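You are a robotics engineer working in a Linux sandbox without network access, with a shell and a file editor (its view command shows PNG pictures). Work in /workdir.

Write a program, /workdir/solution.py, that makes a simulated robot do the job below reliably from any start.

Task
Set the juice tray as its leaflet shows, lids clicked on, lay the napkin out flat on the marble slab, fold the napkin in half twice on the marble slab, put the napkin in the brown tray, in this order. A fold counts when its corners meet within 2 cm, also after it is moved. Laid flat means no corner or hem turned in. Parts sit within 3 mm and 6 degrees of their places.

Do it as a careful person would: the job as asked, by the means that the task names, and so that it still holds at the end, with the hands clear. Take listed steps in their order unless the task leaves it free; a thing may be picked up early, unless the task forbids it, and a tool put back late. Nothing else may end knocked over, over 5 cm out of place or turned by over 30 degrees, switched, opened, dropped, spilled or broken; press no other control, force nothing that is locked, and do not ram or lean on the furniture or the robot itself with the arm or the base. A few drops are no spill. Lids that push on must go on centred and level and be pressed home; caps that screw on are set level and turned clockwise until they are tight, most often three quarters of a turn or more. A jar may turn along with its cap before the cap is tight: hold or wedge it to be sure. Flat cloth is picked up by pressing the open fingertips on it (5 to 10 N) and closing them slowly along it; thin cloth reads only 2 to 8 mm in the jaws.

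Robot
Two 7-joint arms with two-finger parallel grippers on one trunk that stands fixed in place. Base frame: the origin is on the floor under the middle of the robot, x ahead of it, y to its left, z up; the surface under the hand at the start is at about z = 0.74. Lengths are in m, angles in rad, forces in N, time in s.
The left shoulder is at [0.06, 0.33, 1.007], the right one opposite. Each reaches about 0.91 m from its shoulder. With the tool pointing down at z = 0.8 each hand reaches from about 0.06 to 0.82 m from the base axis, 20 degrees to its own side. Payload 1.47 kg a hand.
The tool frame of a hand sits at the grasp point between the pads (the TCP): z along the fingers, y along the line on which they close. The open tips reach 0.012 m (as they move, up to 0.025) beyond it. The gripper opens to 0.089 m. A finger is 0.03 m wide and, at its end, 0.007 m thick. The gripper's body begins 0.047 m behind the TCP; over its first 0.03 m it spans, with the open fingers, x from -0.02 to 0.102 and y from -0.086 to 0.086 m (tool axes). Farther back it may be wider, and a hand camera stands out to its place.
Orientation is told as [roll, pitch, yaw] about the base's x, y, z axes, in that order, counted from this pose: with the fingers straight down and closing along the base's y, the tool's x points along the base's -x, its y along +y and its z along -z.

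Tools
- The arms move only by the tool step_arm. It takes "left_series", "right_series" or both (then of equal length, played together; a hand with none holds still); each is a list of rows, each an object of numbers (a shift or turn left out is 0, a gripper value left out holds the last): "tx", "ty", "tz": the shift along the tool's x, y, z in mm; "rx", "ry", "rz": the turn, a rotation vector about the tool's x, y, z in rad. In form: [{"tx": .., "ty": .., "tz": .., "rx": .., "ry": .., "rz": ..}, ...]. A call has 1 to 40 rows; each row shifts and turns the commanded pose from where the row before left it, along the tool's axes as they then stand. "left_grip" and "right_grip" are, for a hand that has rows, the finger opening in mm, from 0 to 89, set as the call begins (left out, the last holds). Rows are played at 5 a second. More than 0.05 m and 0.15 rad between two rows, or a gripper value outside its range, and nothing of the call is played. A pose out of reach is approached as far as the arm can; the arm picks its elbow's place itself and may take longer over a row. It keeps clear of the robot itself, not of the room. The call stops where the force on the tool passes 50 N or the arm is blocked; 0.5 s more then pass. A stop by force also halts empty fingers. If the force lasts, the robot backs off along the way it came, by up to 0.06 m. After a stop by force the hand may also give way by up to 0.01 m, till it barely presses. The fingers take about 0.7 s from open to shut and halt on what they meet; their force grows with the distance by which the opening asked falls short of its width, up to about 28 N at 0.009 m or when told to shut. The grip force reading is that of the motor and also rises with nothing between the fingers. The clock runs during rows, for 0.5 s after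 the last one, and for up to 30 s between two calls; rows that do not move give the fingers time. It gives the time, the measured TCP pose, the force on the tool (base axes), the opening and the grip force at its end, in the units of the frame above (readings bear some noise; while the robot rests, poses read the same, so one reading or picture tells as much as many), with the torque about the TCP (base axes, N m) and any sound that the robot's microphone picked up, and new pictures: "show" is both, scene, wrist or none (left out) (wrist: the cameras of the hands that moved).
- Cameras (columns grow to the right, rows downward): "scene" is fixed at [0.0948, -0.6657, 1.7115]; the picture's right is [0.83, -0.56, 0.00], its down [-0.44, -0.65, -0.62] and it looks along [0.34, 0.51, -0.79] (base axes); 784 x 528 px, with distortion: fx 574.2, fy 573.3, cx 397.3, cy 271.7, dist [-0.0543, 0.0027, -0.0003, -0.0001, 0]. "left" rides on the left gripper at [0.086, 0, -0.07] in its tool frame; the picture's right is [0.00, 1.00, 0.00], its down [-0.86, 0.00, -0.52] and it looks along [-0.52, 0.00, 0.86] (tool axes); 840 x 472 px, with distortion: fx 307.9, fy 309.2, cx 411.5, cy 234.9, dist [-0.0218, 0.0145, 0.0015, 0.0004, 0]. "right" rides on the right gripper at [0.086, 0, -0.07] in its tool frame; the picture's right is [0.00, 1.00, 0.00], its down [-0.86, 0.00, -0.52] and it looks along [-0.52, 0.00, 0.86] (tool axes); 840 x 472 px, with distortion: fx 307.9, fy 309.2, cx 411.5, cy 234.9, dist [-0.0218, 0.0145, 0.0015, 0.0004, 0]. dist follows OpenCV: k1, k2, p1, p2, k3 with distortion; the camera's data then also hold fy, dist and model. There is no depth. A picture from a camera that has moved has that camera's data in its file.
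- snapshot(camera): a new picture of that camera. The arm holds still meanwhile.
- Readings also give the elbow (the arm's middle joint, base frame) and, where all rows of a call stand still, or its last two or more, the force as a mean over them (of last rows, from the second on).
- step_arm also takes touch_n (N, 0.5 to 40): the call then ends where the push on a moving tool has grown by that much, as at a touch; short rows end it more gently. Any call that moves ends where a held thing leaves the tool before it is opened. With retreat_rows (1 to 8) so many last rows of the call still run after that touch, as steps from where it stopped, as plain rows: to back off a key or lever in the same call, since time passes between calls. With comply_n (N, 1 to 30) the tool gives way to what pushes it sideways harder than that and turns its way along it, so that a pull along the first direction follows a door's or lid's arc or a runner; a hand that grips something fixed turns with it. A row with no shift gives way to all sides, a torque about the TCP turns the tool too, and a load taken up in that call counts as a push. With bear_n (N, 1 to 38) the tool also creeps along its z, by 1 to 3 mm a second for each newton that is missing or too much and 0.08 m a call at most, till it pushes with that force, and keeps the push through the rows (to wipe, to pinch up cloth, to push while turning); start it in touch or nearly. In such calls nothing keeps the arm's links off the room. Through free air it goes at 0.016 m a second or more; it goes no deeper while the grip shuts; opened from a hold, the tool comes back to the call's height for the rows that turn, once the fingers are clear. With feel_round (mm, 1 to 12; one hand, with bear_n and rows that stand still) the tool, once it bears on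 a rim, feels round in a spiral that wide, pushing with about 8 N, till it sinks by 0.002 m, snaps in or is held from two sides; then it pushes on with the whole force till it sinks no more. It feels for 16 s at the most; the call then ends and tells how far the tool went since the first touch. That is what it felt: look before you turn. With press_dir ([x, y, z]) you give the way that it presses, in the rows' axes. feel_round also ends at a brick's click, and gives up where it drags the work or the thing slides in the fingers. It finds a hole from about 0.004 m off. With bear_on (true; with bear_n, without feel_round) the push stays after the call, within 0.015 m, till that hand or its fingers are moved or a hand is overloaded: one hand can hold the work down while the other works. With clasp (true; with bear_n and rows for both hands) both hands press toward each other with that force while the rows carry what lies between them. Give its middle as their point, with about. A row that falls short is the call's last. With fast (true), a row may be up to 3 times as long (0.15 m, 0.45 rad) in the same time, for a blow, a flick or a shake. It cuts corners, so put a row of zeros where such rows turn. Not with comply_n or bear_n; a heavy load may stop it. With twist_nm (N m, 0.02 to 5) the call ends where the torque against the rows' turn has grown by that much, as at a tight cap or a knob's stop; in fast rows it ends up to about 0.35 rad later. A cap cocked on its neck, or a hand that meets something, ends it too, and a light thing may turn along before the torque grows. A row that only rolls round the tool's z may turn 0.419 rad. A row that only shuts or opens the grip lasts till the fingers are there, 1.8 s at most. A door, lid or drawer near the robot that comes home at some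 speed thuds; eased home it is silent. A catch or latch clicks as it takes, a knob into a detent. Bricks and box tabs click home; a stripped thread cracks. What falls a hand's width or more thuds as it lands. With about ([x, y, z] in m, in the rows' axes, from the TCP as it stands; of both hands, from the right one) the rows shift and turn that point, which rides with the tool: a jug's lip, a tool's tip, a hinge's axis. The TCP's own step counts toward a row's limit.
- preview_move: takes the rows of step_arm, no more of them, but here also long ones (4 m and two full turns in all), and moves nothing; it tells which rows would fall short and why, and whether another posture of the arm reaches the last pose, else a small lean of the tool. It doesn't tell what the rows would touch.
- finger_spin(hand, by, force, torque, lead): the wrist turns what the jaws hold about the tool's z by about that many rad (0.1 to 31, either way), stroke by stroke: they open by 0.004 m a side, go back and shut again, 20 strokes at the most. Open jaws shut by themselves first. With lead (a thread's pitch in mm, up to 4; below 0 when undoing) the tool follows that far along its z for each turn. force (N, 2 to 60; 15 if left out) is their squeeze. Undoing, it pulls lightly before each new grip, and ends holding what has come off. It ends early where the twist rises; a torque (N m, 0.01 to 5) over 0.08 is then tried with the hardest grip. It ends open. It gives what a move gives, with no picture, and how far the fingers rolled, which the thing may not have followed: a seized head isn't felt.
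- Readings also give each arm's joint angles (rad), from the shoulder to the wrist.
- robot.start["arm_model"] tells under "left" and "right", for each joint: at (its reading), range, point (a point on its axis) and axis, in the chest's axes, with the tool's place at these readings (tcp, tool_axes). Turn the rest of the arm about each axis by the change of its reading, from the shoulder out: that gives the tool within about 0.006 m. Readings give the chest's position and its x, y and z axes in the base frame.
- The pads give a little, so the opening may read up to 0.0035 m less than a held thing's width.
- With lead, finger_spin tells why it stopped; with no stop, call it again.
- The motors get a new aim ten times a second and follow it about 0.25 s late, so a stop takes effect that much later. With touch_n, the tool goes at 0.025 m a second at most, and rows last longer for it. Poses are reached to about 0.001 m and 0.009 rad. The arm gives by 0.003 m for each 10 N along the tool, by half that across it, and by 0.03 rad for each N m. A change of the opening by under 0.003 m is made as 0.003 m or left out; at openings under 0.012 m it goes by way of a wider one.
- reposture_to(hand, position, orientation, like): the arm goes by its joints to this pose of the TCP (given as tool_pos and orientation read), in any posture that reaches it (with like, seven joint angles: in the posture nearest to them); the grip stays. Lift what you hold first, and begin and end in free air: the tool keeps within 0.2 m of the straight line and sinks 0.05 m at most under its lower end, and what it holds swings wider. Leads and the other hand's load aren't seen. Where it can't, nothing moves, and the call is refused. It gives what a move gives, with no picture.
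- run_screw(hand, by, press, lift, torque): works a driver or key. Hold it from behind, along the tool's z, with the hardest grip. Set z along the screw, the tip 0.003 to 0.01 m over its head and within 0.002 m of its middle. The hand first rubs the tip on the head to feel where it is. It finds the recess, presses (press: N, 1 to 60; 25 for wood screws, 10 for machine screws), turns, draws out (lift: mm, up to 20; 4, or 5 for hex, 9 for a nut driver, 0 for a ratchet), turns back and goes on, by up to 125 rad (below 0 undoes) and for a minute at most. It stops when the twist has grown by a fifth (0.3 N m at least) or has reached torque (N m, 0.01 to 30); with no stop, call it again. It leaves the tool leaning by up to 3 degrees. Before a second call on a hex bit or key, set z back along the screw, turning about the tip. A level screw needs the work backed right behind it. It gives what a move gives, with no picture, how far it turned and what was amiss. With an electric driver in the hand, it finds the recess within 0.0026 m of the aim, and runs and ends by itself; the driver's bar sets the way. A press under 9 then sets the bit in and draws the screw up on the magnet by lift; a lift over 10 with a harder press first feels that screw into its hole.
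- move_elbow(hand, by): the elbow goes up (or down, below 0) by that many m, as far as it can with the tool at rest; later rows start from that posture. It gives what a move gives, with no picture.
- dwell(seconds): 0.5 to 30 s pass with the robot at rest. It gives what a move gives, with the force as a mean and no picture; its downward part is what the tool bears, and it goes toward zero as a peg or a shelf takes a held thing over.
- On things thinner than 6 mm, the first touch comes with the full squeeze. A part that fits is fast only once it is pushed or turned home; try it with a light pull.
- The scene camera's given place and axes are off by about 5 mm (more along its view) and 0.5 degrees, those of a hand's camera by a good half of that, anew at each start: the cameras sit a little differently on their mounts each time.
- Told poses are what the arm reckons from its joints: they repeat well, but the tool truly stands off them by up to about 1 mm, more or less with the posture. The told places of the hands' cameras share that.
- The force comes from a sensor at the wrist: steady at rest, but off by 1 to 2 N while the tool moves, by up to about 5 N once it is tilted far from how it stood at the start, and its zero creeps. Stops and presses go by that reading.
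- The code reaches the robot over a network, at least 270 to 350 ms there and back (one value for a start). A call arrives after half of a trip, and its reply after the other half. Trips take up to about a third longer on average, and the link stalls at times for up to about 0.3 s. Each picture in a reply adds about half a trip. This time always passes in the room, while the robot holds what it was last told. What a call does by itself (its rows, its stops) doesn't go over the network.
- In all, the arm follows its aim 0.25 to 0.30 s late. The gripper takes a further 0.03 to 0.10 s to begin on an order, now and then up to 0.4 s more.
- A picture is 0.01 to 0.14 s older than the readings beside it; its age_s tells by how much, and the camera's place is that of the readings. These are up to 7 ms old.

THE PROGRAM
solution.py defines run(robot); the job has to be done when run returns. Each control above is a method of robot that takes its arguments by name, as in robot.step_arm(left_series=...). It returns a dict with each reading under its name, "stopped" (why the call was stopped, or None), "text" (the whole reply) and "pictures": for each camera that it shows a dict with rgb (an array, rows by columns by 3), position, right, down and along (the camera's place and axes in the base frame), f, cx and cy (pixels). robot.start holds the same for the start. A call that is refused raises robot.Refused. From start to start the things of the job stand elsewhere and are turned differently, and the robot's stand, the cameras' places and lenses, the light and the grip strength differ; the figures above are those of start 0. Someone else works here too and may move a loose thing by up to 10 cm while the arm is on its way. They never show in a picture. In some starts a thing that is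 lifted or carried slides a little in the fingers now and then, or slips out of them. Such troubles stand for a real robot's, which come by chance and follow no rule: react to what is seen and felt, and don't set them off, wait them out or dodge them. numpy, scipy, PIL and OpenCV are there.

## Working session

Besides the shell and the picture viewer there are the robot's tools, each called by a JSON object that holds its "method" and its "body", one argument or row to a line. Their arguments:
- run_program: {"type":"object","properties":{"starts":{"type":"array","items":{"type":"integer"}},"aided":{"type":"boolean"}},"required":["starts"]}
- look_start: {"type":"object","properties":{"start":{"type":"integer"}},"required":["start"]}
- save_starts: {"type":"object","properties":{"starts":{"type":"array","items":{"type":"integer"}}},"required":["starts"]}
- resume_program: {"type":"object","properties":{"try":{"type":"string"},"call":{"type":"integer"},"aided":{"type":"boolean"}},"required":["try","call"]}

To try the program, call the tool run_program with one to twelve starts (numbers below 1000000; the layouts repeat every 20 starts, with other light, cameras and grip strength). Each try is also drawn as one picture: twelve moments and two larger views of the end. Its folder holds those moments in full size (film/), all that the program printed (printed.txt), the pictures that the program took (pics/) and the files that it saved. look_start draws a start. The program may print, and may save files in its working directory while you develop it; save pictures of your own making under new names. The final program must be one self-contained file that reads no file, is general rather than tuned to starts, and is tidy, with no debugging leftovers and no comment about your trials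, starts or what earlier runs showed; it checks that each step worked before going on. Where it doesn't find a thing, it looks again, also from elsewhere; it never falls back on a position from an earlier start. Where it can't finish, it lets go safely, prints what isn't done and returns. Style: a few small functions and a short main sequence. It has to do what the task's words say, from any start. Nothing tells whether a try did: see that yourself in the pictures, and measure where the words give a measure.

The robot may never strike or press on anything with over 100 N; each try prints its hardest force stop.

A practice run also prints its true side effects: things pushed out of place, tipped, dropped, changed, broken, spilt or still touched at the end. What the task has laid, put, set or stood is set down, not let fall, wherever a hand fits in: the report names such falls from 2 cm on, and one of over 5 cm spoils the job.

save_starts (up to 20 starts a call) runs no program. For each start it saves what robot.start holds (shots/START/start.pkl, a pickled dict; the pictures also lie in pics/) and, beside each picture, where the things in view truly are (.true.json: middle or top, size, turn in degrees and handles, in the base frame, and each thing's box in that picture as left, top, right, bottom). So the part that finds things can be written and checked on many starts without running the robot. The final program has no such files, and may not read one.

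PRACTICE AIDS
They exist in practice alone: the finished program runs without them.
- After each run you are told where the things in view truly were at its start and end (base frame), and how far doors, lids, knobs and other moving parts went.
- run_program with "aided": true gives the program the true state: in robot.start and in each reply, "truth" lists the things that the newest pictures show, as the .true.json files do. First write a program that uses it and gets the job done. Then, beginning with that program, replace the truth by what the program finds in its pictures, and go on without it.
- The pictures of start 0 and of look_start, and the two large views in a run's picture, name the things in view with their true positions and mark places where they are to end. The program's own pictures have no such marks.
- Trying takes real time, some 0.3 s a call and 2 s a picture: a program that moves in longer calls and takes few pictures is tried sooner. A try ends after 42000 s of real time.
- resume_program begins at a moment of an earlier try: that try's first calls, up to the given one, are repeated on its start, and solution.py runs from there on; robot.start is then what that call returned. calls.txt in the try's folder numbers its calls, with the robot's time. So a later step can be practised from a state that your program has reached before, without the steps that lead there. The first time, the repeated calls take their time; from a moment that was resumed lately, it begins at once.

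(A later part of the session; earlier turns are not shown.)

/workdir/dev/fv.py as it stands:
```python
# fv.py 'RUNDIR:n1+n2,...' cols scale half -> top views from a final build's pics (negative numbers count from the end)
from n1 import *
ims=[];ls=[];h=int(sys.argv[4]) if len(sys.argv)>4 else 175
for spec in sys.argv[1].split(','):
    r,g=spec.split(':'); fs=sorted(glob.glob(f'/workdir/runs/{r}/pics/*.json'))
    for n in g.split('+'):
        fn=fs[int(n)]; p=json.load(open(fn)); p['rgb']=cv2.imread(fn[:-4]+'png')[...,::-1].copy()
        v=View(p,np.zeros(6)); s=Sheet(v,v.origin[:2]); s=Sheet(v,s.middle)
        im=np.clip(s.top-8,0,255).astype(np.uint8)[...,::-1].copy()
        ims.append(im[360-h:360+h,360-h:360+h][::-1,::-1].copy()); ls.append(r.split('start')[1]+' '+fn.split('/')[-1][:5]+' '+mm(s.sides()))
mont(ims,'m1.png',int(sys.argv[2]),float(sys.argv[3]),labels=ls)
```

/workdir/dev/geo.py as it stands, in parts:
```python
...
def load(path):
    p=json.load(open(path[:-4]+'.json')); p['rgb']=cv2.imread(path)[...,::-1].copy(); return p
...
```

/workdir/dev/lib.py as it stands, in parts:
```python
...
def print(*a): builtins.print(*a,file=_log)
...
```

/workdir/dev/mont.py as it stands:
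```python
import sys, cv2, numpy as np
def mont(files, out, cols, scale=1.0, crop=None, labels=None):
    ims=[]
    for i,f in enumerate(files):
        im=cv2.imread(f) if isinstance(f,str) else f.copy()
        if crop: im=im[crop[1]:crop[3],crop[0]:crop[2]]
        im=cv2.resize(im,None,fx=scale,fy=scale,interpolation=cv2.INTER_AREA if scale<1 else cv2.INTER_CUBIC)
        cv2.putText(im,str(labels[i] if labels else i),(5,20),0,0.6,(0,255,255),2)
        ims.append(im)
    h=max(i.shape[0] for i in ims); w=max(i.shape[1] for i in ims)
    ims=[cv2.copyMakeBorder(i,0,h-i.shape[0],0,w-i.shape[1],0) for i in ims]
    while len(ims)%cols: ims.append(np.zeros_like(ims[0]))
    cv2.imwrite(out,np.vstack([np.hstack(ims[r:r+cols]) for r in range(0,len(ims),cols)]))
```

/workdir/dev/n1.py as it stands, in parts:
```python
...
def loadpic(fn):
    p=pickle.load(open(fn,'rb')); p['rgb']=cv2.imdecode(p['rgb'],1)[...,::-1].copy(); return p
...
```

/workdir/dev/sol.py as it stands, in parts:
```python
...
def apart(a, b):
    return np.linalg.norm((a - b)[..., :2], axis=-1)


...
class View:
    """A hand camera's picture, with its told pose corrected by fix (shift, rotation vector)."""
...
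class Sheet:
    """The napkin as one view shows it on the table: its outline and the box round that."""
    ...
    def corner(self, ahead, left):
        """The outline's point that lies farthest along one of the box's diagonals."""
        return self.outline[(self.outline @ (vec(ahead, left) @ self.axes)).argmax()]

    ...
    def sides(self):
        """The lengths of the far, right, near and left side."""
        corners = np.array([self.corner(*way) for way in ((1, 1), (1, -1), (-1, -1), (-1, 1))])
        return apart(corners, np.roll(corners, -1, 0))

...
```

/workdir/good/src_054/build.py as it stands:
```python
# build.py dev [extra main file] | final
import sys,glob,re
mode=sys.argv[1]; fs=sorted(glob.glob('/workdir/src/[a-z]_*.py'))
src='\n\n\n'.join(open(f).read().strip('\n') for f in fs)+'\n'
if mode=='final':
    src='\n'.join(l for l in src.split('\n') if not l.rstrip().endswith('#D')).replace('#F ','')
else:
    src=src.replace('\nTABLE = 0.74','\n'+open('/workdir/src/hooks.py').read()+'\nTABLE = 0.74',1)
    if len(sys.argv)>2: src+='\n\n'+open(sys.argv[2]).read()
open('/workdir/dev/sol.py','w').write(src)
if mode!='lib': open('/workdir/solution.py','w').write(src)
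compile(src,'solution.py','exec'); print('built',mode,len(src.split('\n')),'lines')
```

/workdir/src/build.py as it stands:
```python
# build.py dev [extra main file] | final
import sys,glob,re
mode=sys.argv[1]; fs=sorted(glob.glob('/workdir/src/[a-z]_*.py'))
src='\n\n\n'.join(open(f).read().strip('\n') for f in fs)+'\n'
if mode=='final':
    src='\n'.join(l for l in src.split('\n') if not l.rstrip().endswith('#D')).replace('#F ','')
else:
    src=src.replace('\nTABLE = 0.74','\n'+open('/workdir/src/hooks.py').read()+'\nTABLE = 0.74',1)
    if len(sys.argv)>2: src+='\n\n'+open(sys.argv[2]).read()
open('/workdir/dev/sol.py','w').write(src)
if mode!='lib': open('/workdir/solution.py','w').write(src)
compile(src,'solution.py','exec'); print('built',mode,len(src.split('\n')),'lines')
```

View /workdir/dev/m1.png

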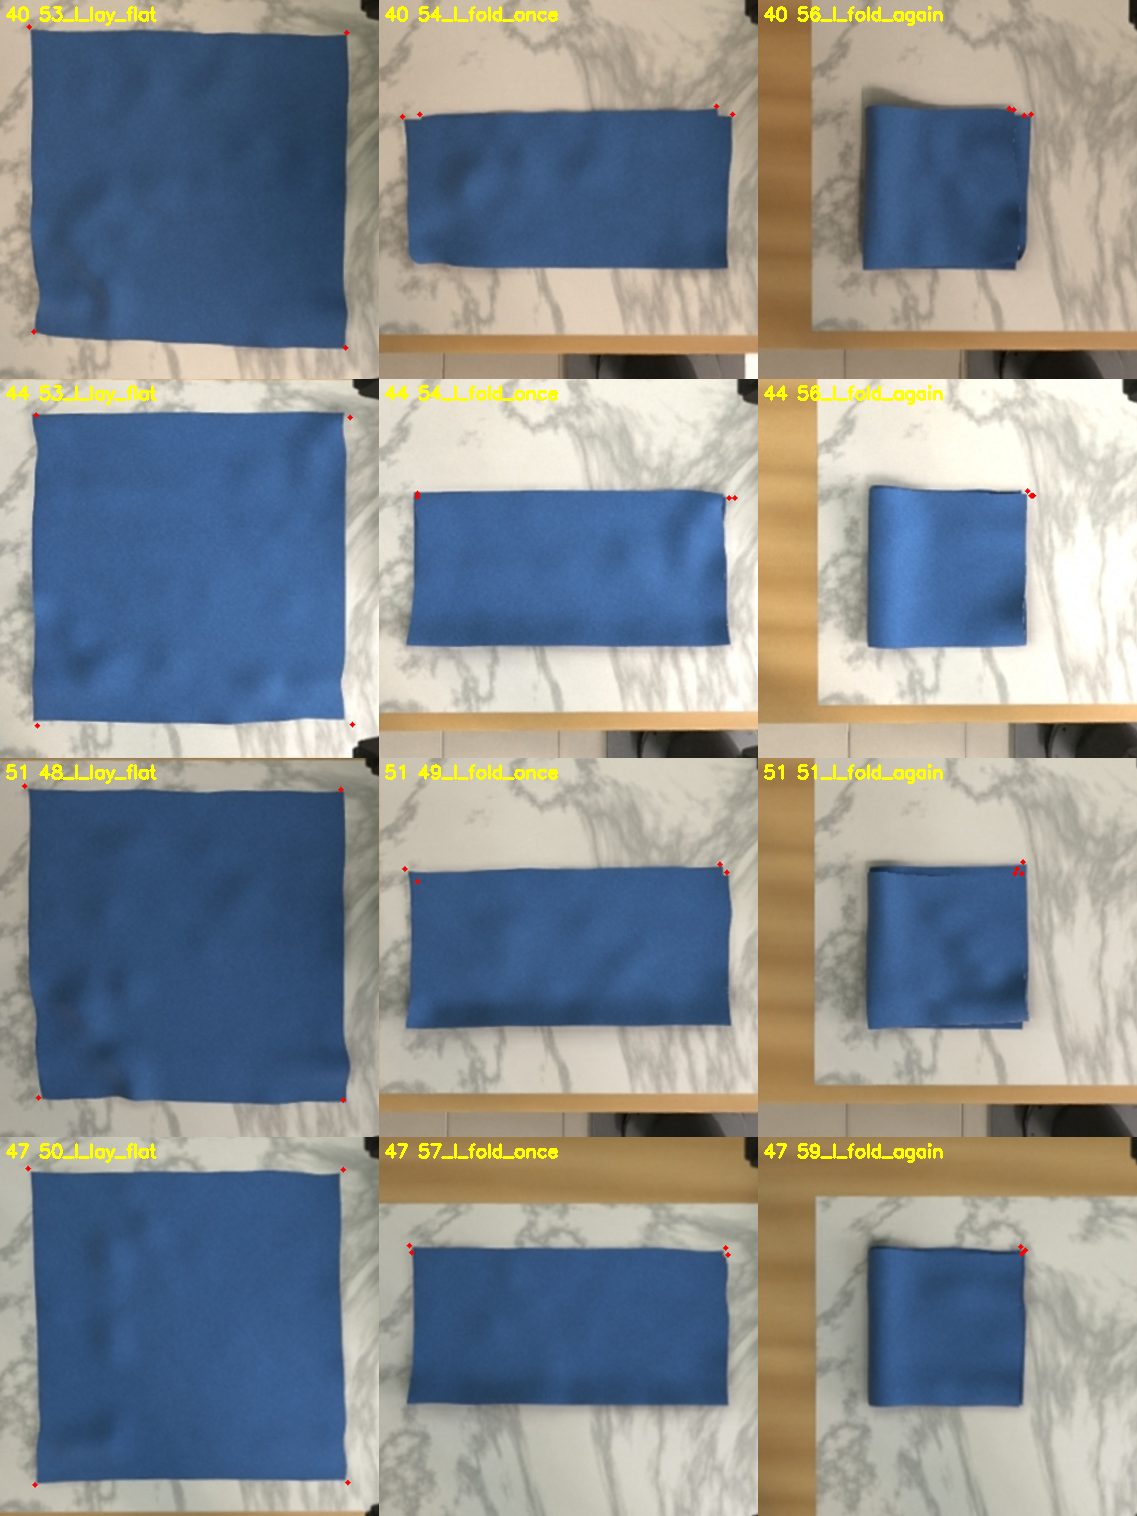

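```bash
cd /workdir; python src/build.py lib; cd dev; python fv.py 054_start60:-8+-7+-6+-5+-4+-3+-2+-1 4 1.1 160
```

```text
built lib 1182 lines
```

View /workdir/dev/m1.png

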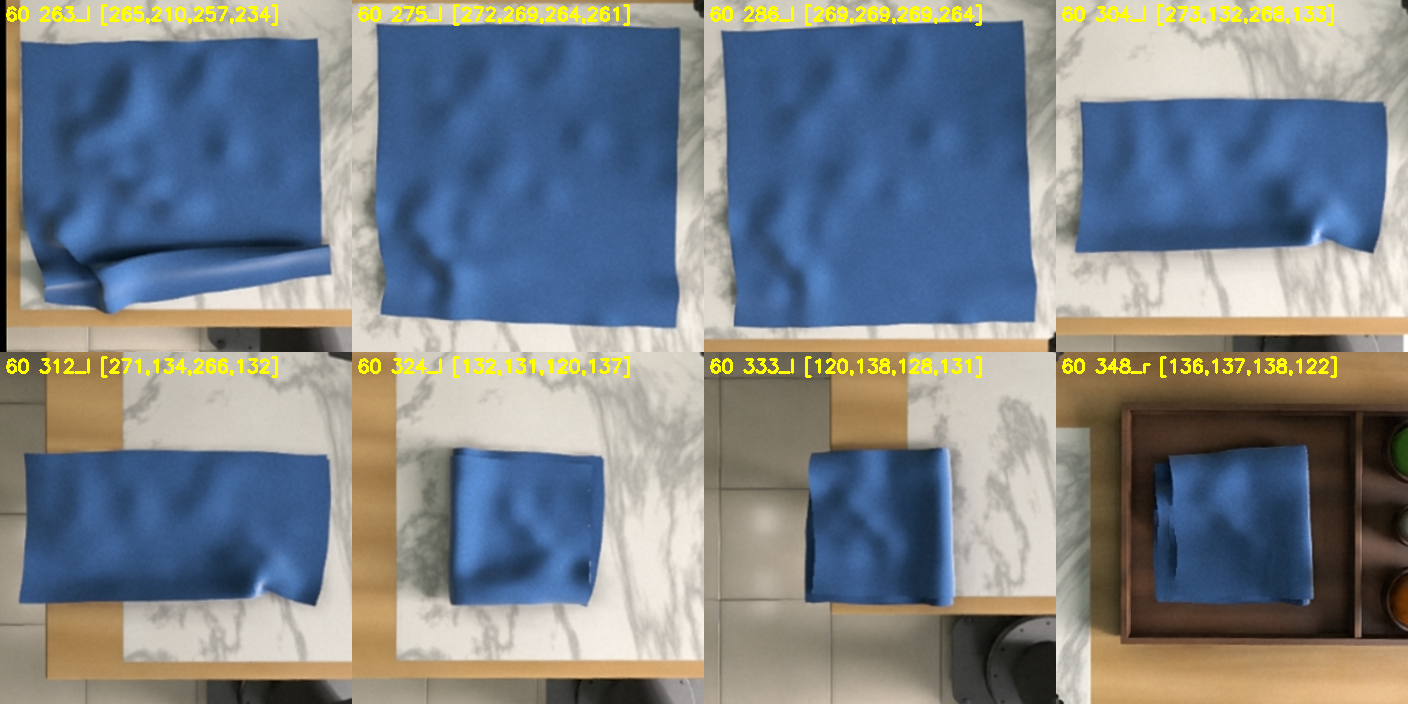

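```bash
cd /workdir/dev; cat > sh.py <<'E'
import sys,glob,pickle,numpy as np
for d in sorted(glob.glob('/workdir/runs/04[67]_start*')+glob.glob('/workdir/runs/053_start*')):
    fs=sorted(glob.glob(d+'/p*.pkl')); i=[k for k,f in enumerate(fs) if 'fold_once' in f]
    if not i: continue
    def cs(f): return np.array([t for t in pickle.load(open(f,'rb'))['truth'] if t['name']=='napkin'][0]['own_corners'])*1000
    c=cs(fs[i[0]-1]); a=cs(fs[i[0]]); m=c[:,:2]-c[:,:2].mean(0); o=[int(np.argmax(m@w)) for w in((1,-1),(-1,-1),(-1,1),(1,1))]
    c=c[o][:,:2]; a=a[o]; ac=(c[2]+c[3]-c[0]-c[1]); ac/=np.linalg.norm(ac)
    print(d[-11:],o,'shear R,L',round((c[0]-c[1])@ac),round((c[3]-c[2])@ac),'sides',np.linalg.norm(c-np.roll(c,1,0),axis=1).round().astype(int).tolist(),'rot',round(ac[0],3),'fold',np.r_[a[0,:2]-a[1,:2],a[3,:2]-a[2,:2]].round().astype(int).tolist())
E
python sh.py
```

```text
/046_start1 [3, 0, 1, 2] shear R,L -3 1 sides [274, 275, 270, 267] rot -0.108 fold [4, -1, 1, 2]
046_start10 [3, 0, 1, 2] shear R,L 0 2 sides [274, 275, 272, 271] rot -0.029 fold [8, 3, 5, 3]
046_start12 [3, 0, 1, 2] shear R,L 6 17 sides [273, 274, 263, 271] rot -0.345 fold [1, 5, 4, 9]
046_start15 [2, 3, 0, 1] shear R,L 2 5 sides [275, 272, 272, 267] rot -0.075 fold [4, 0, 8, 2]
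046_start19 [0, 1, 2, 3] shear R,L -6 -4 sides [275, 274, 273, 273] rot -0.002 fold [3, -4, 3, -5]
/046_start5 [3, 0, 1, 2] shear R,L 0 -3 sides [273, 273, 276, 272] rot -0.009 fold [2, 3, -1, -3]
/046_start7 [3, 0, 1, 2] shear R,L 2 0 sides [272, 275, 274, 274] rot -0.024 fold [2, 4, 4, -1]
/047_start0 [1, 2, 3, 0] shear R,L 8 12 sides [275, 274, 271, 268] rot 0.026 fold [6, 7, -3, 13]
047_start11 [3, 0, 1, 2] shear R,L 4 3 sides [273, 272, 274, 272] rot 0.015 fold [2, 6, 2, 3]
047_start13 [1, 2, 3, 0] shear R,L 5 10 sides [276, 272, 271, 267] rot 0.02 fold [11, 17, -7, 20]
047_start14 [1, 2, 3, 0] shear R,L 5 9 sides [275, 274, 272, 271] rot -0.002 fold [3, 4, 8, 3]
047_start16 [1, 2, 3, 0] shear R,L 4 11 sides [274, 274, 267, 268] rot 0.037 fold [6, 7, 2, 9]
047_start17 [1, 2, 3, 0] shear R,L 0 4 sides [275, 272, 271, 272] rot 0.022 fold [4, 1, 7, 0]
047_start18 [1, 2, 3, 0] shear R,L 2 2 sides [274, 273, 274, 269] rot -0.004 fold [7, 3, 5, 2]
/047_start2 [1, 2, 3, 0] shear R,L 16 7 sides [266, 276, 275, 275] rot -0.004 fold [3, 16, 5, 5]
/047_start3 [1, 2, 3, 0] shear R,L 4 9 sides [275, 274, 269, 271] rot 0.002 fold [2, 3, 9, 4]
/047_start6 [1, 2, 3, 0] shear R,L 4 10 sides [276, 275, 270, 269] rot 0.026 fold [6, 10, -6, 12]
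/047_start8 [1, 2, 3, 0] shear R,L 2 5 sides [274, 275, 272, 272] rot -0.031 fold [5, 5, 8, 1]
/047_start9 [1, 2, 3, 0] shear R,L -3 5 sides [276, 269, 268, 273] rot -0.029 fold [6, 1, 6, 2]
053_start40 [1, 2, 3, 0] shear R,L 9 13 sides [276, 274, 271, 265] rot 0.035 fold [7, 14, -2, 15]
053_start41 [1, 2, 3, 0] shear R,L 1 3 sides [275, 273, 273, 272] rot 0.005 fold [6, 3, 8, 1]
053_start42 [1, 2, 3, 0] shear R,L 4 2 sides [271, 271, 273, 273] rot -0.015 fold [3, 2, 7, 1]
053_start43 [1, 2, 3, 0] shear R,L 3 6 sides [274, 274, 271, 272] rot 0.011 fold [3, 4, 8, 2]
053_start44 [3, 0, 1, 2] shear R,L 2 1 sides [273, 267, 274, 270] rot 0.002 fold [0, 5, 3, 0]
053_start45 [1, 2, 3, 0] shear R,L 2 7 sides [276, 273, 271, 272] rot 0.02 fold [3, 3, 8, 4]
053_start46 [1, 2, 3, 0] shear R,L 8 8 sides [274, 275, 273, 268] rot 0.024 fold [6, 6, 7, 4]
053_start47 [1, 2, 3, 0] shear R,L -1 3 sides [276, 272, 272, 274] rot 0.004 fold [6, 2, 6, 2]
053_start48 [1, 2, 3, 0] shear R,L 0 0 sides [272, 271, 272, 275] rot -0.004 fold [7, 2, 7, 0]
053_start49 [1, 2, 3, 0] shear R,L 5 9 sides [274, 272, 269, 271] rot 0.017 fold [6, 5, 8, 4]
053_start50 [1, 2, 3, 0] shear R,L 4 8 sides [276, 276, 271, 273] rot 0.013 fold [3, 4, 6, 5]
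053_start51 [1, 2, 3, 0] shear R,L 4 15 sides [275, 270, 265, 271] rot 0.009 fold [7, 6, 11, 11]
```

```bash
cd /workdir/dev; cat > sh2.py <<'E'
from n1 import *
def dg(s): return apart(s.corner(1,1),s.corner(-1,-1))-apart(s.corner(-1,1),s.corner(1,-1))
for d in sorted(glob.glob('/workdir/runs/054_*')):
    o=[]
    for fn in sorted(glob.glob(d+'/pics/*.json'))[-9:]:
        p=json.load(open(fn)); p['rgb']=cv2.imread(fn[:-4]+'png')[...,::-1].copy()
        v=View(p,np.zeros(6)); s=Sheet(v,v.origin[:2])
        if s.share>0.85 and 'left' in fn: o.append(f'{s.share:.2f} {mm(s.sides())} d{dg(s)*1000:.0f}')
    print(d[-2:],' | '.join(o))
for d in sorted(glob.glob('/workdir/runs/053_*')):
    fs=sorted(glob.glob(d+'/p*.pkl')); i=[k for k,f in enumerate(fs) if 'fold_once' in f][0]
    p=loadpic(fs[i-1]); v=View(p,np.zeros(6)); s=Sheet(v,v.origin[:2])
    c=np.array([t for t in p['truth'] if t['name']=='napkin'][0]['own_corners'])[:,:2]; m=c-c.mean(0); c=c[[int(np.argmax(m@w)) for w in((1,-1),(-1,-1),(-1,1),(1,1))]]
    print(d[-2:],f'{dg(s)*1000:.0f}/{(apart(c[3],c[1])-apart(c[0],c[2]))*1000:.0f}',end='  ')
E
python sh2.py
```

```text
52 0.91 [262,249,261,253] d7 | 0.95 [266,262,259,263] d6 | 0.95 [263,264,264,262] d8
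53 0.86 [260,256,249,239] d31 | 0.94 [265,261,262,258] d8 | 0.95 [264,261,265,261] d6
54 0.90 [258,251,260,250] d10 | 0.92 [263,260,259,256] d9 | 0.93 [260,262,262,259] d8
55 0.87 [264,259,240,233] d31 | 0.96 [270,270,265,254] d17 | 0.97 [269,270,266,264] d9
56 0.85 [261,254,242,225] d34 | 0.95 [264,265,264,259] d16 | 0.97 [262,269,269,265] d8 | 0.97 [267,268,267,264] d8
57 0.94 [266,256,265,259] d5 | 0.98 [271,263,266,269] d1 | 0.98 [269,266,270,271] d3
58 0.96 [269,264,263,263] d6 | 0.97 [266,266,267,265] d6
59 0.96 [270,261,268,257] d7 | 1.00 [273,273,268,266] d8 | 1.01 [271,273,271,269] d6 | 1.01 [273,273,271,270] d5
60 0.97 [272,269,264,260] d12 | 0.98 [270,269,269,265] d7
61 0.95 [268,264,258,257] d16 | 0.97 [270,268,260,268] d11 | 0.99 [268,270,271,270] d11
62 0.85 [263,251,260,221] d26 | 0.97 [270,265,262,261] d11 | 0.98 [266,268,270,266] d6
63 0.92 [264,256,267,253] d11 | 0.98 [270,267,266,262] d11 | 0.98 [268,268,269,267] d6
40 14/15  41 4/4  42 1/4  43 4/6  44 -1/3  45 8/7  46 11/11  47 4/1  48 -1/-0  49 8/10  50 8/8  51 13/13  
```

```bash
cd /workdir && cmp solution.py good/sol_054.py && echo same && wc -l solution.py src/*.py && ls
```

```text
same
  1069 solution.py
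   204 src/a_core.py
   181 src/b_see.py
    12 src/build.py
   297 src/c_tray.py
   400 src/d_napkin.py
    73 src/hooks.py
    17 src/z_main.py
  2253 total
dev
good
pics
runs
shots
solution.py
src
start0
```

```bash
cd /workdir && cat src/d_napkin.py
```

```text
# ---------------------------------------------------------------- seeing the napkin

SIDE = 0.273
JUT = 0.024                       # how far a folded end is slid out over the table's edge
PINCH = 0.038                     # the opening that raises one even loop of this cloth
NEAR_LEFT = 2.45
ROUNDS = 14  #D
#F ROUNDS = 24
HANDS = ("left", "right")
OUTWARD = {"left": 1, "right": -1}


class Sheet:
    """The napkin as one view shows it on the table: its outline and the box round that."""

    def __init__(self, view, centre):
        self.points = lattice(centre - 0.36, centre + 0.36, 0.001, TABLE + 0.002)
        pixels = view.pixels(self.points)
        self.top = cv2.remap(view.rgb, pixels, None, cv2.INTER_LINEAR) + 8.0
        self.blueness = np.log(self.top[..., 2] / self.top[..., 0]) * view.shows(pixels)
        mask = ndimage.binary_opening(self.blueness > 0.36, iterations=2).astype(np.uint8)
        contours = cv2.findContours(mask, cv2.RETR_EXTERNAL, cv2.CHAIN_APPROX_NONE)[0]
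        contour = max(contours, key=cv2.contourArea, default=np.zeros((1, 1, 2), np.int32))
        self.outline = lookup(self.points, contour[:, 0])[:, :2]
        self.share = 1e-6 * cv2.contourArea(contour) / SIDE ** 2
        self.centroid = self.outline.mean(0)
        self.angle = np.radians((45 - cv2.minAreaRect(contour)[2]) % 90 - 45)
        self.axes = np.array([towards(self.angle), towards(self.angle + np.pi / 2)])
        local = self.outline @ self.axes.T
        self.size, self.middle = np.ptp(local, axis=0), (local.min(0) + local.max(0)) / 2 @ self.axes

    def corner(self, ahead, left):
        """The outline's point that lies farthest along one of the box's diagonals."""
        return self.outline[(self.outline @ (vec(ahead, left) @ self.axes)).argmax()]

    def end(self, left):
        """The middle between the two left corners, or the two right ones."""
        return (self.corner(1, left) + self.corner(-1, left)) / 2

    def sides(self):
        """The lengths of the far, right, near and left side."""
        corners = np.array([self.corner(*way) for way in ((1, 1), (1, -1), (-1, -1), (-1, 1))])
        return apart(corners, np.roll(corners, -1, 0))

    def tips(self):
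        """The outline's sharp points, each with the heading into the cloth and how far it is from square."""
        def spokes(reach):
            before, after = (unit(np.roll(self.outline, k, 0) - self.outline) for k in (reach, -reach))
            return (heading(before.T) - heading(after.T)) % (2 * np.pi), heading((before + after).T)

        (angle, inward), (wide, _) = spokes(26), spokes(52)
        sharp = (angle == ndimage.minimum_filter1d(angle, 41, mode="wrap")) & (angle < 2.8)
        return list(zip(self.outline[sharp], inward[sharp], (abs(angle - 1.6) + abs(wide - 1.6))[sharp]))

    def best_corner(self, side, liking):
        """The tip most like a corner whose neighbour shows too, with some liking for one side of the napkin."""
        def cost(tip):
            point, inward, flaw = tip
            neighbour = point + SIDE * towards(inward - np.pi / 4)
            hem = min(0.5 * other[2] + 6 * apart(other[0], neighbour) for other in tips)
            return flaw + min(hem, 0.8) + liking * abs(wrapped(heading(point - self.centroid) - side))

        tips = self.tips()
        return min(tips, key=cost)


def make_way(rig, hand, place):
    """Takes a hand aside, so that the other one can get to a place."""
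    side = OUTWARD[hand]
    if side * (rig.aim[hand][0][1] - place[1]) < 0.35:
        rig.rise(hand, 0.96)
        rig.go(hand, (vec(0.38, place[1] + 0.45 * side, 1.0), frame(-side * 1.9)))


def look_down(rig, hand, centre):
    side = OUTWARD[hand]
    make_way(rig, HANDS[side > 0], centre)
    rig.rise(hand, 0.88 if side > 0 else 0.98)
    rig.go(hand, reaching(hand, at(centre - (0, 0.085 * side), TABLE + 0.25), -side * np.pi / 2, (0, 0.45 * side)), grip=OPEN)
    return Sheet(rig.look(hand), centre)


def table_edge(rig, slab):
    """The y at which the wood ends, to the left of the slab."""
    sheet = look_down(rig, "left", slab + (0, 0.2))
    profile, y = np.median(sheet.blueness[220:500], 0), sheet.points[0, :, 1]
    return y[(ndimage.gaussian_filter1d(profile, 2, order=1) * (abs(y - slab[1] - 0.28) < 0.1)).argmax()]


# ---------------------------------------------------------------- handling cloth

def paths(way):
    """Each hand's list of poses, from a list of both hands' poses."""
    return {hand: [poses[hand] for poses in way] for hand in way[0]}


def sideways(x, y, height, lean):
    """A pose of the left hand with its fingers leaning along y."""
    return tipped(vec(x, y, TABLE + height), frame(np.pi, (0, lean)))


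def press(rig, spots, opening, force):
    """Sets the fingertips down on the cloth; spots holds each hand's place and yaw."""
    low = {}
    for hand, (spot, yaw) in spots.items():
        rig.go(hand, reaching(hand, at(spot, TABLE + 0.07), yaw), grip=opening)
        position, axes = reaching(hand, at(spot, TABLE + 0.007), yaw)
        tips_back = 0.013 * (max(opening - 0.02, 0) / 0.069) ** 2.2
        low[hand] = [(position + (abs(axes[2, :2]) @ (0.015, opening / 2 + 0.007) - tips_back) * UP, axes)]
    rig.move(low, step=0.03)
    rig.shift(spots, hold=4, bear_n=force)


def shut(rig, hands, **options):
    """Shuts the fingers on cloth, anew where they have halted with little force."""
    for _ in range(3):
        rig.shift(hands, grip=0, hold=1)
        log('   shut', hold_state(rig, hands))  #D
        hands = [hand for hand in hands if rig.state[hand + "_grasp_force"] < 15 or rig.width(hand) > 0.008]
        if not hands:
            break
        rig.shift(hands, grip=max(map(rig.width, hands)) + 0.004, hold=2, **options)


def keep_cloth(rig, hands):
    for hand in hands:
        keep_hold(rig, hand, 0.0005)


def pinch(rig, spots, opening):
    press(rig, spots, opening, 8)
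    rig.shift(spots, grip=0.0045, hold=2, bear_n=8)
    shut(rig, list(spots), bear_n=3)
    rig.shift(spots, 0.02 * UP, step=0.01)
    keep_cloth(rig, spots)


def slide(rig, spots, opening, shifts, turn=0.0):
    """Shifts and turns the cloth under lightly pressing fingertips."""
    press(rig, spots, opening, 3)
    ways = {}
    for (hand, (_, yaw)), shift in zip(spots.items(), shifts):
        tip = rig.aim[hand][0] + TIP * rig.aim[hand][1][:, 2]
        ways[hand] = [reaching(hand, tip + at(shift, 0) * part, yaw + turn * part) for part in (0.25, 0.5, 0.75, 1)]
    rig.move(ways, step=0.012, bear_n=3)
    rig.shift(spots, 0.05 * UP)


def scoop(rig, x, edge):
    """Takes an end that juts out over the table's edge by its faces, lifting it where it droops."""
    rig.go("left", sideways(x, edge + 0.06, 0.1, -0.6))
    rig.move({"left": [sideways(x, edge + 0.05, -0.008, -1.6), sideways(x, edge + 0.001, -0.008, -1.6)]}, grip=0.054)
    rig.move({"left": [sideways(x, edge + 0.002, 0.01, -1.6), sideways(x, edge + 0.003, 0.024, -1.57)]}, step=0.008)
    rig.move({"left": [sideways(x, edge + 0.003, 0.01, -1.55)]}, grip=0.014, hold=1)
    shut(rig, ["left"])
    log('NOTE scoop', hold_state(rig, ['left']), rig.force('left'))  #D
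    keep_cloth(rig, ["left"])


def set_down(rig, hand):
    """Lowers whatever a hand still holds, opens it and lifts it clear."""
    if 0.0005 < rig.width(hand) < 0.06 and rig.state[hand + "_grasp_force"] > 10:
        rig.shift([hand], min(TABLE + 0.05 - rig.aim[hand][0][2], 0) * UP, touch_n=4)
    rig.shift([hand], grip=min(rig.width(hand) + 0.03, OPEN), hold=2)
    rig.rise(hand, 0.86)


# ---------------------------------------------------------------- the napkin's steps

class Napkin:
    """The steps of the napkin's work, each with the check of what it should leave."""

    def __init__(self, rig, slab, tray):
        self.rig, self.slab, self.tray = rig, slab, tray
        log('   TRAY', mm(tray))  #D
        rig.reposture("left", at(slab, 1.0), 4.4)
        tag('edge')  #D
        self.edge = table_edge(rig, slab)
        log('   EDGE', mm(self.edge - slab[1]))  #D
        self.spreads, self.drags, self.doubled, self.turn_left = 0, 5, False, 0.0
        self.find(slab + (0.2, 0.05))

    def look_at(self, place):
        self.sheet = look_down(self.rig, "right" if place[1] < self.slab[1] - 0.2 else "left", place)

    def find(self, centre):
        """Looks at the napkin where it should be, else wherever it may have got to."""
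        for place in (centre, self.slab, self.slab + (0.2, 0), self.slab + (0, 0.2), self.tray):
            self.look_at(place)
            if self.sheet.share > 0.05:
                if apart(self.sheet.middle, place) > 0.06:
                    self.look_at(self.sheet.middle)
                show(self.sheet)  #D
                return
        raise Trouble("the napkin was not found")

    def take_corner(self, hand, tip):
        """Pinches a corner across the hem that leads to the other hand."""
        point, inward, flaw = tip
        log('   corner', hand, mm(point), round(flaw, 2))  #D
        along, across = inward - OUTWARD[hand] * np.pi / 4, inward + OUTWARD[hand] * np.pi / 4
        pinch(self.rig, {hand: (point + 0.018 * towards(along) + 0.032 * towards(across), along)}, PINCH)

    def turn_round(self):
        """Turns the napkin till its best corner points to the near left."""
        spot, goal = self.sheet.centroid, self.slab + (0.05, 0)
        turn = wrapped(NEAR_LEFT - heading(self.sheet.best_corner(2.4 * self.spreads, 0.1)[0] - spot))
        log('NOTE turn', round(turn, 2))  #D
        slide(self.rig, {"left": (spot, bearing("left", spot) + np.pi - turn / 2)}, 0.085, [goal - spot], turn)
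        tag('turned')  #D
        self.find(goal)

    def spread(self):
        """Takes the napkin by two neighbouring corners, lets it hang and lays it down toward the robot."""
        def hem(x, height):
            return {hand: reaching(hand, at(self.slab + (x, 0.01 + 0.114 * side), TABLE + height), -side * np.pi / 2)
                    for hand, side in OUTWARD.items()}

        rig, near = self.rig, np.clip((0.39, 0.33), self.slab + (-0.125, 0.08), self.slab + (-0.09, 0.13))
        self.spreads, self.drags = self.spreads + 1, 0
        tip = self.sheet.best_corner(NEAR_LEFT, 2)
        self.take_corner("left", tip)
        rig.rise("left", TABLE + min(0.075, 0.3 * apart(tip[0], near)))
        rig.go("left", reaching("left", at(near, TABLE + 0.04), -np.pi / 2), step=0.025)
        keep_cloth(rig, ["left"])
        rig.go("right", reaching("right", at(near + (0.03, -0.29), TABLE + 0.22), 1.57, (0, -0.4)), grip=OPEN)
        tag('second')  #D
        sheet = Sheet(rig.look("right"), near)
        show(sheet)  #D
        tips = [tip for tip in sheet.tips() if apart(tip[0], near) > 0.16 and tip[0][1] < near[1] - 0.08]
        if not tips:
            raise Slipped
        self.take_corner("right", min(tips, key=lambda tip: tip[0][1] + abs(apart(tip[0], near) - 0.24) + 0.06 * tip[2]))
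        rig.move(paths([hem(-0.03, 0.1), hem(0.05, 0.2), hem(0.1, 0.26), hem(0.17, 0.26)]), step=0.025, hold=2)
        log('   hang', hold_state(rig, HANDS), rig.force('left'), rig.force('right'))  #D
        keep_cloth(rig, HANDS)
        rig.move(paths([hem(0.17, 0.23), hem(0.12, 0.205), hem(0.07, 0.16), hem(-0.02, 0.075), hem(-0.135, 0.03),
                        hem(-0.13, 0.016), hem(-0.12, 0.008)]), step=0.02)
        rig.shift(HANDS, grip=PINCH, hold=3)
        rig.shift(HANDS, 0.08 * UP)

    def shake_out(self):
        """Lifts the napkin by its top layer, so that its folds fall open, and trails it onto the slab."""
        rig, spot = self.rig, self.sheet.centroid
        make_way(rig, "right", spot)
        rig.go("left", reaching("left", at(spot, 0.9), bearing("left", spot) + np.pi))
        pinch(rig, {"left": (spot, bearing("left", spot) + np.pi)}, PINCH)
        log('NOTE shake', hold_state(rig, ['left']))  #D
        rig.go("left", reaching("left", at(spot, TABLE + 0.3), bearing("left", spot) + np.pi), step=0.025)
        way = [reaching("left", at(self.slab + (x, 0), TABLE + height), np.pi) for x, height in
               ((0.14, 0.3), (0.13, 0.22), (0.06, 0.12), (-0.05, 0.015))]
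        rig.go("left", way[0], step=0.025, hold=3)
        rig.move({"left": way[1:]}, step=0.025)
        rig.shift(["left"], grip=PINCH, hold=2)
        self.doubled = False

    def smooth(self):
        """Draws two corners away from the rest, which rolls out the ridges and brings the napkin onto the slab."""
        sheet = self.sheet
        ahead = 1 if sheet.corner(1, 1)[0] + sheet.corner(1, -1)[0] < 2 * self.slab[0] + SIDE + 0.012 else -1
        corners = {hand: sheet.corner(ahead, side) for hand, side in OUTWARD.items()}
        span = apart(*corners.values())
        span += np.clip(SIDE - 0.003 - span, 0, 0.03)
        shifts = [self.slab + (ahead * (SIDE / 2 + 0.012), side * span / 2) - corners[hand] for hand, side in OUTWARD.items()]
        needed = np.clip(SIDE + 0.005 - min(sheet.sides()[1::2]), 0.025, 0.07)
        extra = vec(ahead * max(needed - ahead * np.mean(shifts, 0)[0], 0), 0)
        spots = {hand: (corners[hand] - (0.025 * ahead, 0.028 * side) @ sheet.axes, -side * np.pi / 2)
                 for hand, side in OUTWARD.items()}
        slide(self.rig, spots, 0.02, [shift + extra for shift in shifts])
        self.drags += 1

    def lay_flat(self):
        if self.drags < 5 and self.sheet.share > (0.7, 0.86, 0.9, 0.92, 0.93)[self.drags]:
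            self.smooth()
        elif self.doubled or self.sheet.centroid[1] < self.slab[1] - 0.12:
            self.shake_out()
        else:
            if self.spreads:
                self.turn_round()
            self.spread()
        return self.slab

    def is_flat(self):
        """Whether the napkin, smoothed both ways, shows as a full square on the slab."""
        sheet = self.sheet
        square = np.ptp(sheet.sides()) < 0.004 + 0.001 * self.drags and sheet.share > 0.94
        return self.drags > 1 and square and abs(sheet.outline - self.slab).max() < 0.172

    def fold_once(self):
        """Lifts the napkin by its midline and lays the two hanging halves down together."""
        def crease(x, height, lean=0.0):
            return {hand: reaching(hand, at(goal + (x, side * half), TABLE + height), -side * np.pi / 2, (lean, 0))
                    for hand, side in OUTWARD.items()}

        rig, across = self.rig, unit(self.sheet.end(1) - self.sheet.end(-1))
        spots = {hand: (self.sheet.end(side) - 0.028 * side * across, heading(-side * across)) for hand, side in OUTWARD.items()}
        half, goal = apart(spots["left"][0], spots["right"][0]) / 2, vec(max(0.35, self.slab[0] - 0.145) + 0.025, self.slab[1])
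        pinch(rig, spots, PINCH)
        self.doubled = True
        rig.move(paths([crease(self.sheet.middle[0] - goal[0], 0.14), crease(0.2, 0.145)]), step=0.025, hold=3)
        keep_cloth(rig, HANDS)
        rig.move(paths([crease(0.19, 0.122), crease(0.15, 0.104, 0.05), crease(0.095, 0.083, 0.15),
                        crease(0.04, 0.045, 0.35), crease(0, 0.014, 0.55)]), step=0.02)
        rig.shift(HANDS, grip=0.02, hold=1)
        rig.move(paths([crease(-0.035, 0.032, 0.55), crease(-0.035, 0.1, 0.3), crease(0, 0.2)]), step=0.02)
        rig.reposture("right", at(self.slab * (0, 1) + (0.36, -0.45), 1.05), 1.5)
        rig.reposture("left", at(self.slab, 1.0), 4.4)
        return goal + (0.04, 0)

    def is_strip(self):
        return self.is_folded(SIDE / 2 + 0.002, SIDE)

    def is_folded(self, depth, width):
        """Whether the outline is a full box of that size; an end that juts out may droop."""
        sheet = self.sheet
        misfit = sheet.size - (depth, width)
        misfit[1] -= max(min(misfit[1], 0), -0.025) * (sheet.end(1)[1] > self.edge)
        return abs(misfit).max() < 0.016 and sheet.share * SIDE ** 2 > 0.88 * sheet.size.prod()

    def juts(self, width):
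        return abs(self.sheet.end(-1)[1] + width - self.edge - JUT) < 0.01 and abs(self.sheet.angle) < 0.07

    def slide_strip(self):
        """Slides the strip till its left end juts out over the table's edge."""
        sheet = self.sheet
        spot = sheet.end(-1) + min(SIDE - 0.06, self.edge - 0.03 - sheet.end(-1)[1]) * sheet.axes[1]
        goal = vec(max(0.35, self.slab[0] - 0.155) + SIDE / 4, self.edge + JUT - SIDE + apart(spot, sheet.end(-1)))
        slide(self.rig, {"left": (spot, sheet.angle - np.pi / 2)}, 0.075, [goal - spot], -sheet.angle)
        return vec(goal[0], self.edge - 0.1)

    def fold_again(self):
        """Takes the strip's jutting end by its faces and turns it over like a page."""
        rig, far = self.rig, self.sheet.corner(1, -1)
        start = vec(self.sheet.corner(1, 1)[0] - 0.05, self.edge + 0.003)
        goal = vec(far[0] - 0.05, 2 * self.sheet.end(-1)[1] + SIDE - 0.003 - start[1])
        scoop(rig, start[0], self.edge)
        way = ((0.02, 0.02, -1.2), (0.12, 0.05, -0.8), (0.3, 0.075, -0.3), (0.55, 0.075, 0.15), (0.8, 0.05, 0.55),
               (0.95, 0.027, 0.8), (1, 0.015, 0.9))
        rig.move({"left": [sideways(*(start + part * (goal - start)), height, lean) for part, height, lean in way]},
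                 step=0.02, touch_n=12)
        log('   paged', hold_state(rig, ["left"]), rig.force("left"))  #D
        rig.shift(["left"], grip=0.012, hold=2)
        rig.move({"left": [sideways(*(goal - (0, 0.035)), 0.018, 0.9), sideways(*(goal - (0, 0.05)), 0.1, 0.3)]}, step=0.015)
        self.turn_left = np.pi
        return goal + (-0.023, 0.04)

    def is_packet(self):
        return self.is_folded(SIDE / 2 + 0.004, SIDE / 2 + 0.002)

    def slide_packet(self):
        """Slides and turns the packet till its open end juts out over the table's edge."""
        sheet, goal = self.sheet, vec(max(0.36, self.slab[0] - 0.1), self.edge + JUT - SIDE / 4)
        turn, self.turn_left = -sheet.angle - self.turn_left, 0.0
        slide(self.rig, {"left": (sheet.middle, sheet.angle - np.pi / 2)}, 0.075, [goal - sheet.middle], turn)
        return goal

    def put_in_tray(self):
        """Scoops up the packet's jutting end, takes it by its faces and lays the packet into the tray."""
        rig, x, edge, (to_x, to_y) = self.rig, self.sheet.corner(-1, 1)[0] + 0.052, self.edge, self.tray - (0.012, 0)
        scoop(rig, x, edge)
        rig.move({"left": [sideways(x, edge + 0.008, 0.03, -1.3), sideways(x, edge - 0.02, 0.08, -0.8),
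                           sideways(x, edge - 0.06, 0.16, -0.3), sideways(to_x, to_y - 0.07, 0.16, -0.3)]}, step=0.025)
        keep_cloth(rig, ["left"])
        way = ((-0.068, 0.126, -0.3), (-0.04, 0.102, -0.45), (0.005, 0.066, -0.65), (0.045, 0.022, -0.75))
        rig.move({"left": [sideways(to_x, to_y + y, height, lean) for y, height, lean in way]}, step=0.015, touch_n=12)
        log('   laid', hold_state(rig, ["left"]), rig.force("left"))  #D
        rig.shift(["left"], grip=rig.width("left") + 0.014, hold=2)
        rig.move({"left": [sideways(to_x, to_y + 0.075, 0.038, -0.75), sideways(to_x, to_y + 0.09, 0.1, -0.4),
                           sideways(to_x, to_y + 0.09, 0.22, 0)]}, step=0.015)
        return self.tray

    def is_in_tray(self):
        return self.is_packet() and abs(self.sheet.outline - self.tray).max() < 0.105


def do_napkin(rig, slab, tray):
    """Takes the steps in turn; a step that has changed nothing is repeated, a spoilt fold begun anew."""
    napkin, stage = Napkin(rig, slab, tray), 0
    steps = ((napkin.lay_flat, napkin.is_flat), (napkin.fold_once, napkin.is_strip),
             (napkin.slide_strip, lambda: napkin.is_strip() and napkin.juts(SIDE)), (napkin.fold_again, napkin.is_packet),
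             (napkin.slide_packet, lambda: napkin.is_packet() and napkin.juts(SIDE / 2)), (napkin.put_in_tray, napkin.is_in_tray))
    for _ in range(ROUNDS):
        step, done = steps[stage]
        try:
            log('STEP', step.__name__, f"t={rig.state['time']:.0f}")  #D
            place = step()
        except Slipped:
            log('   SLIPPED', hold_state(rig, HANDS))  #D
            print("The fingers lost the napkin or did not get it.")
            for hand in HANDS:
                set_down(rig, hand)
            place = slab
        tag(step.__name__)  #D
        napkin.find(place)
        while stage >= 0 and not steps[stage][1]():
            stage -= 1
        stage += 1
        if stage == len(steps):
            return
    raise Trouble("the napkin is not folded and in the tray")
```

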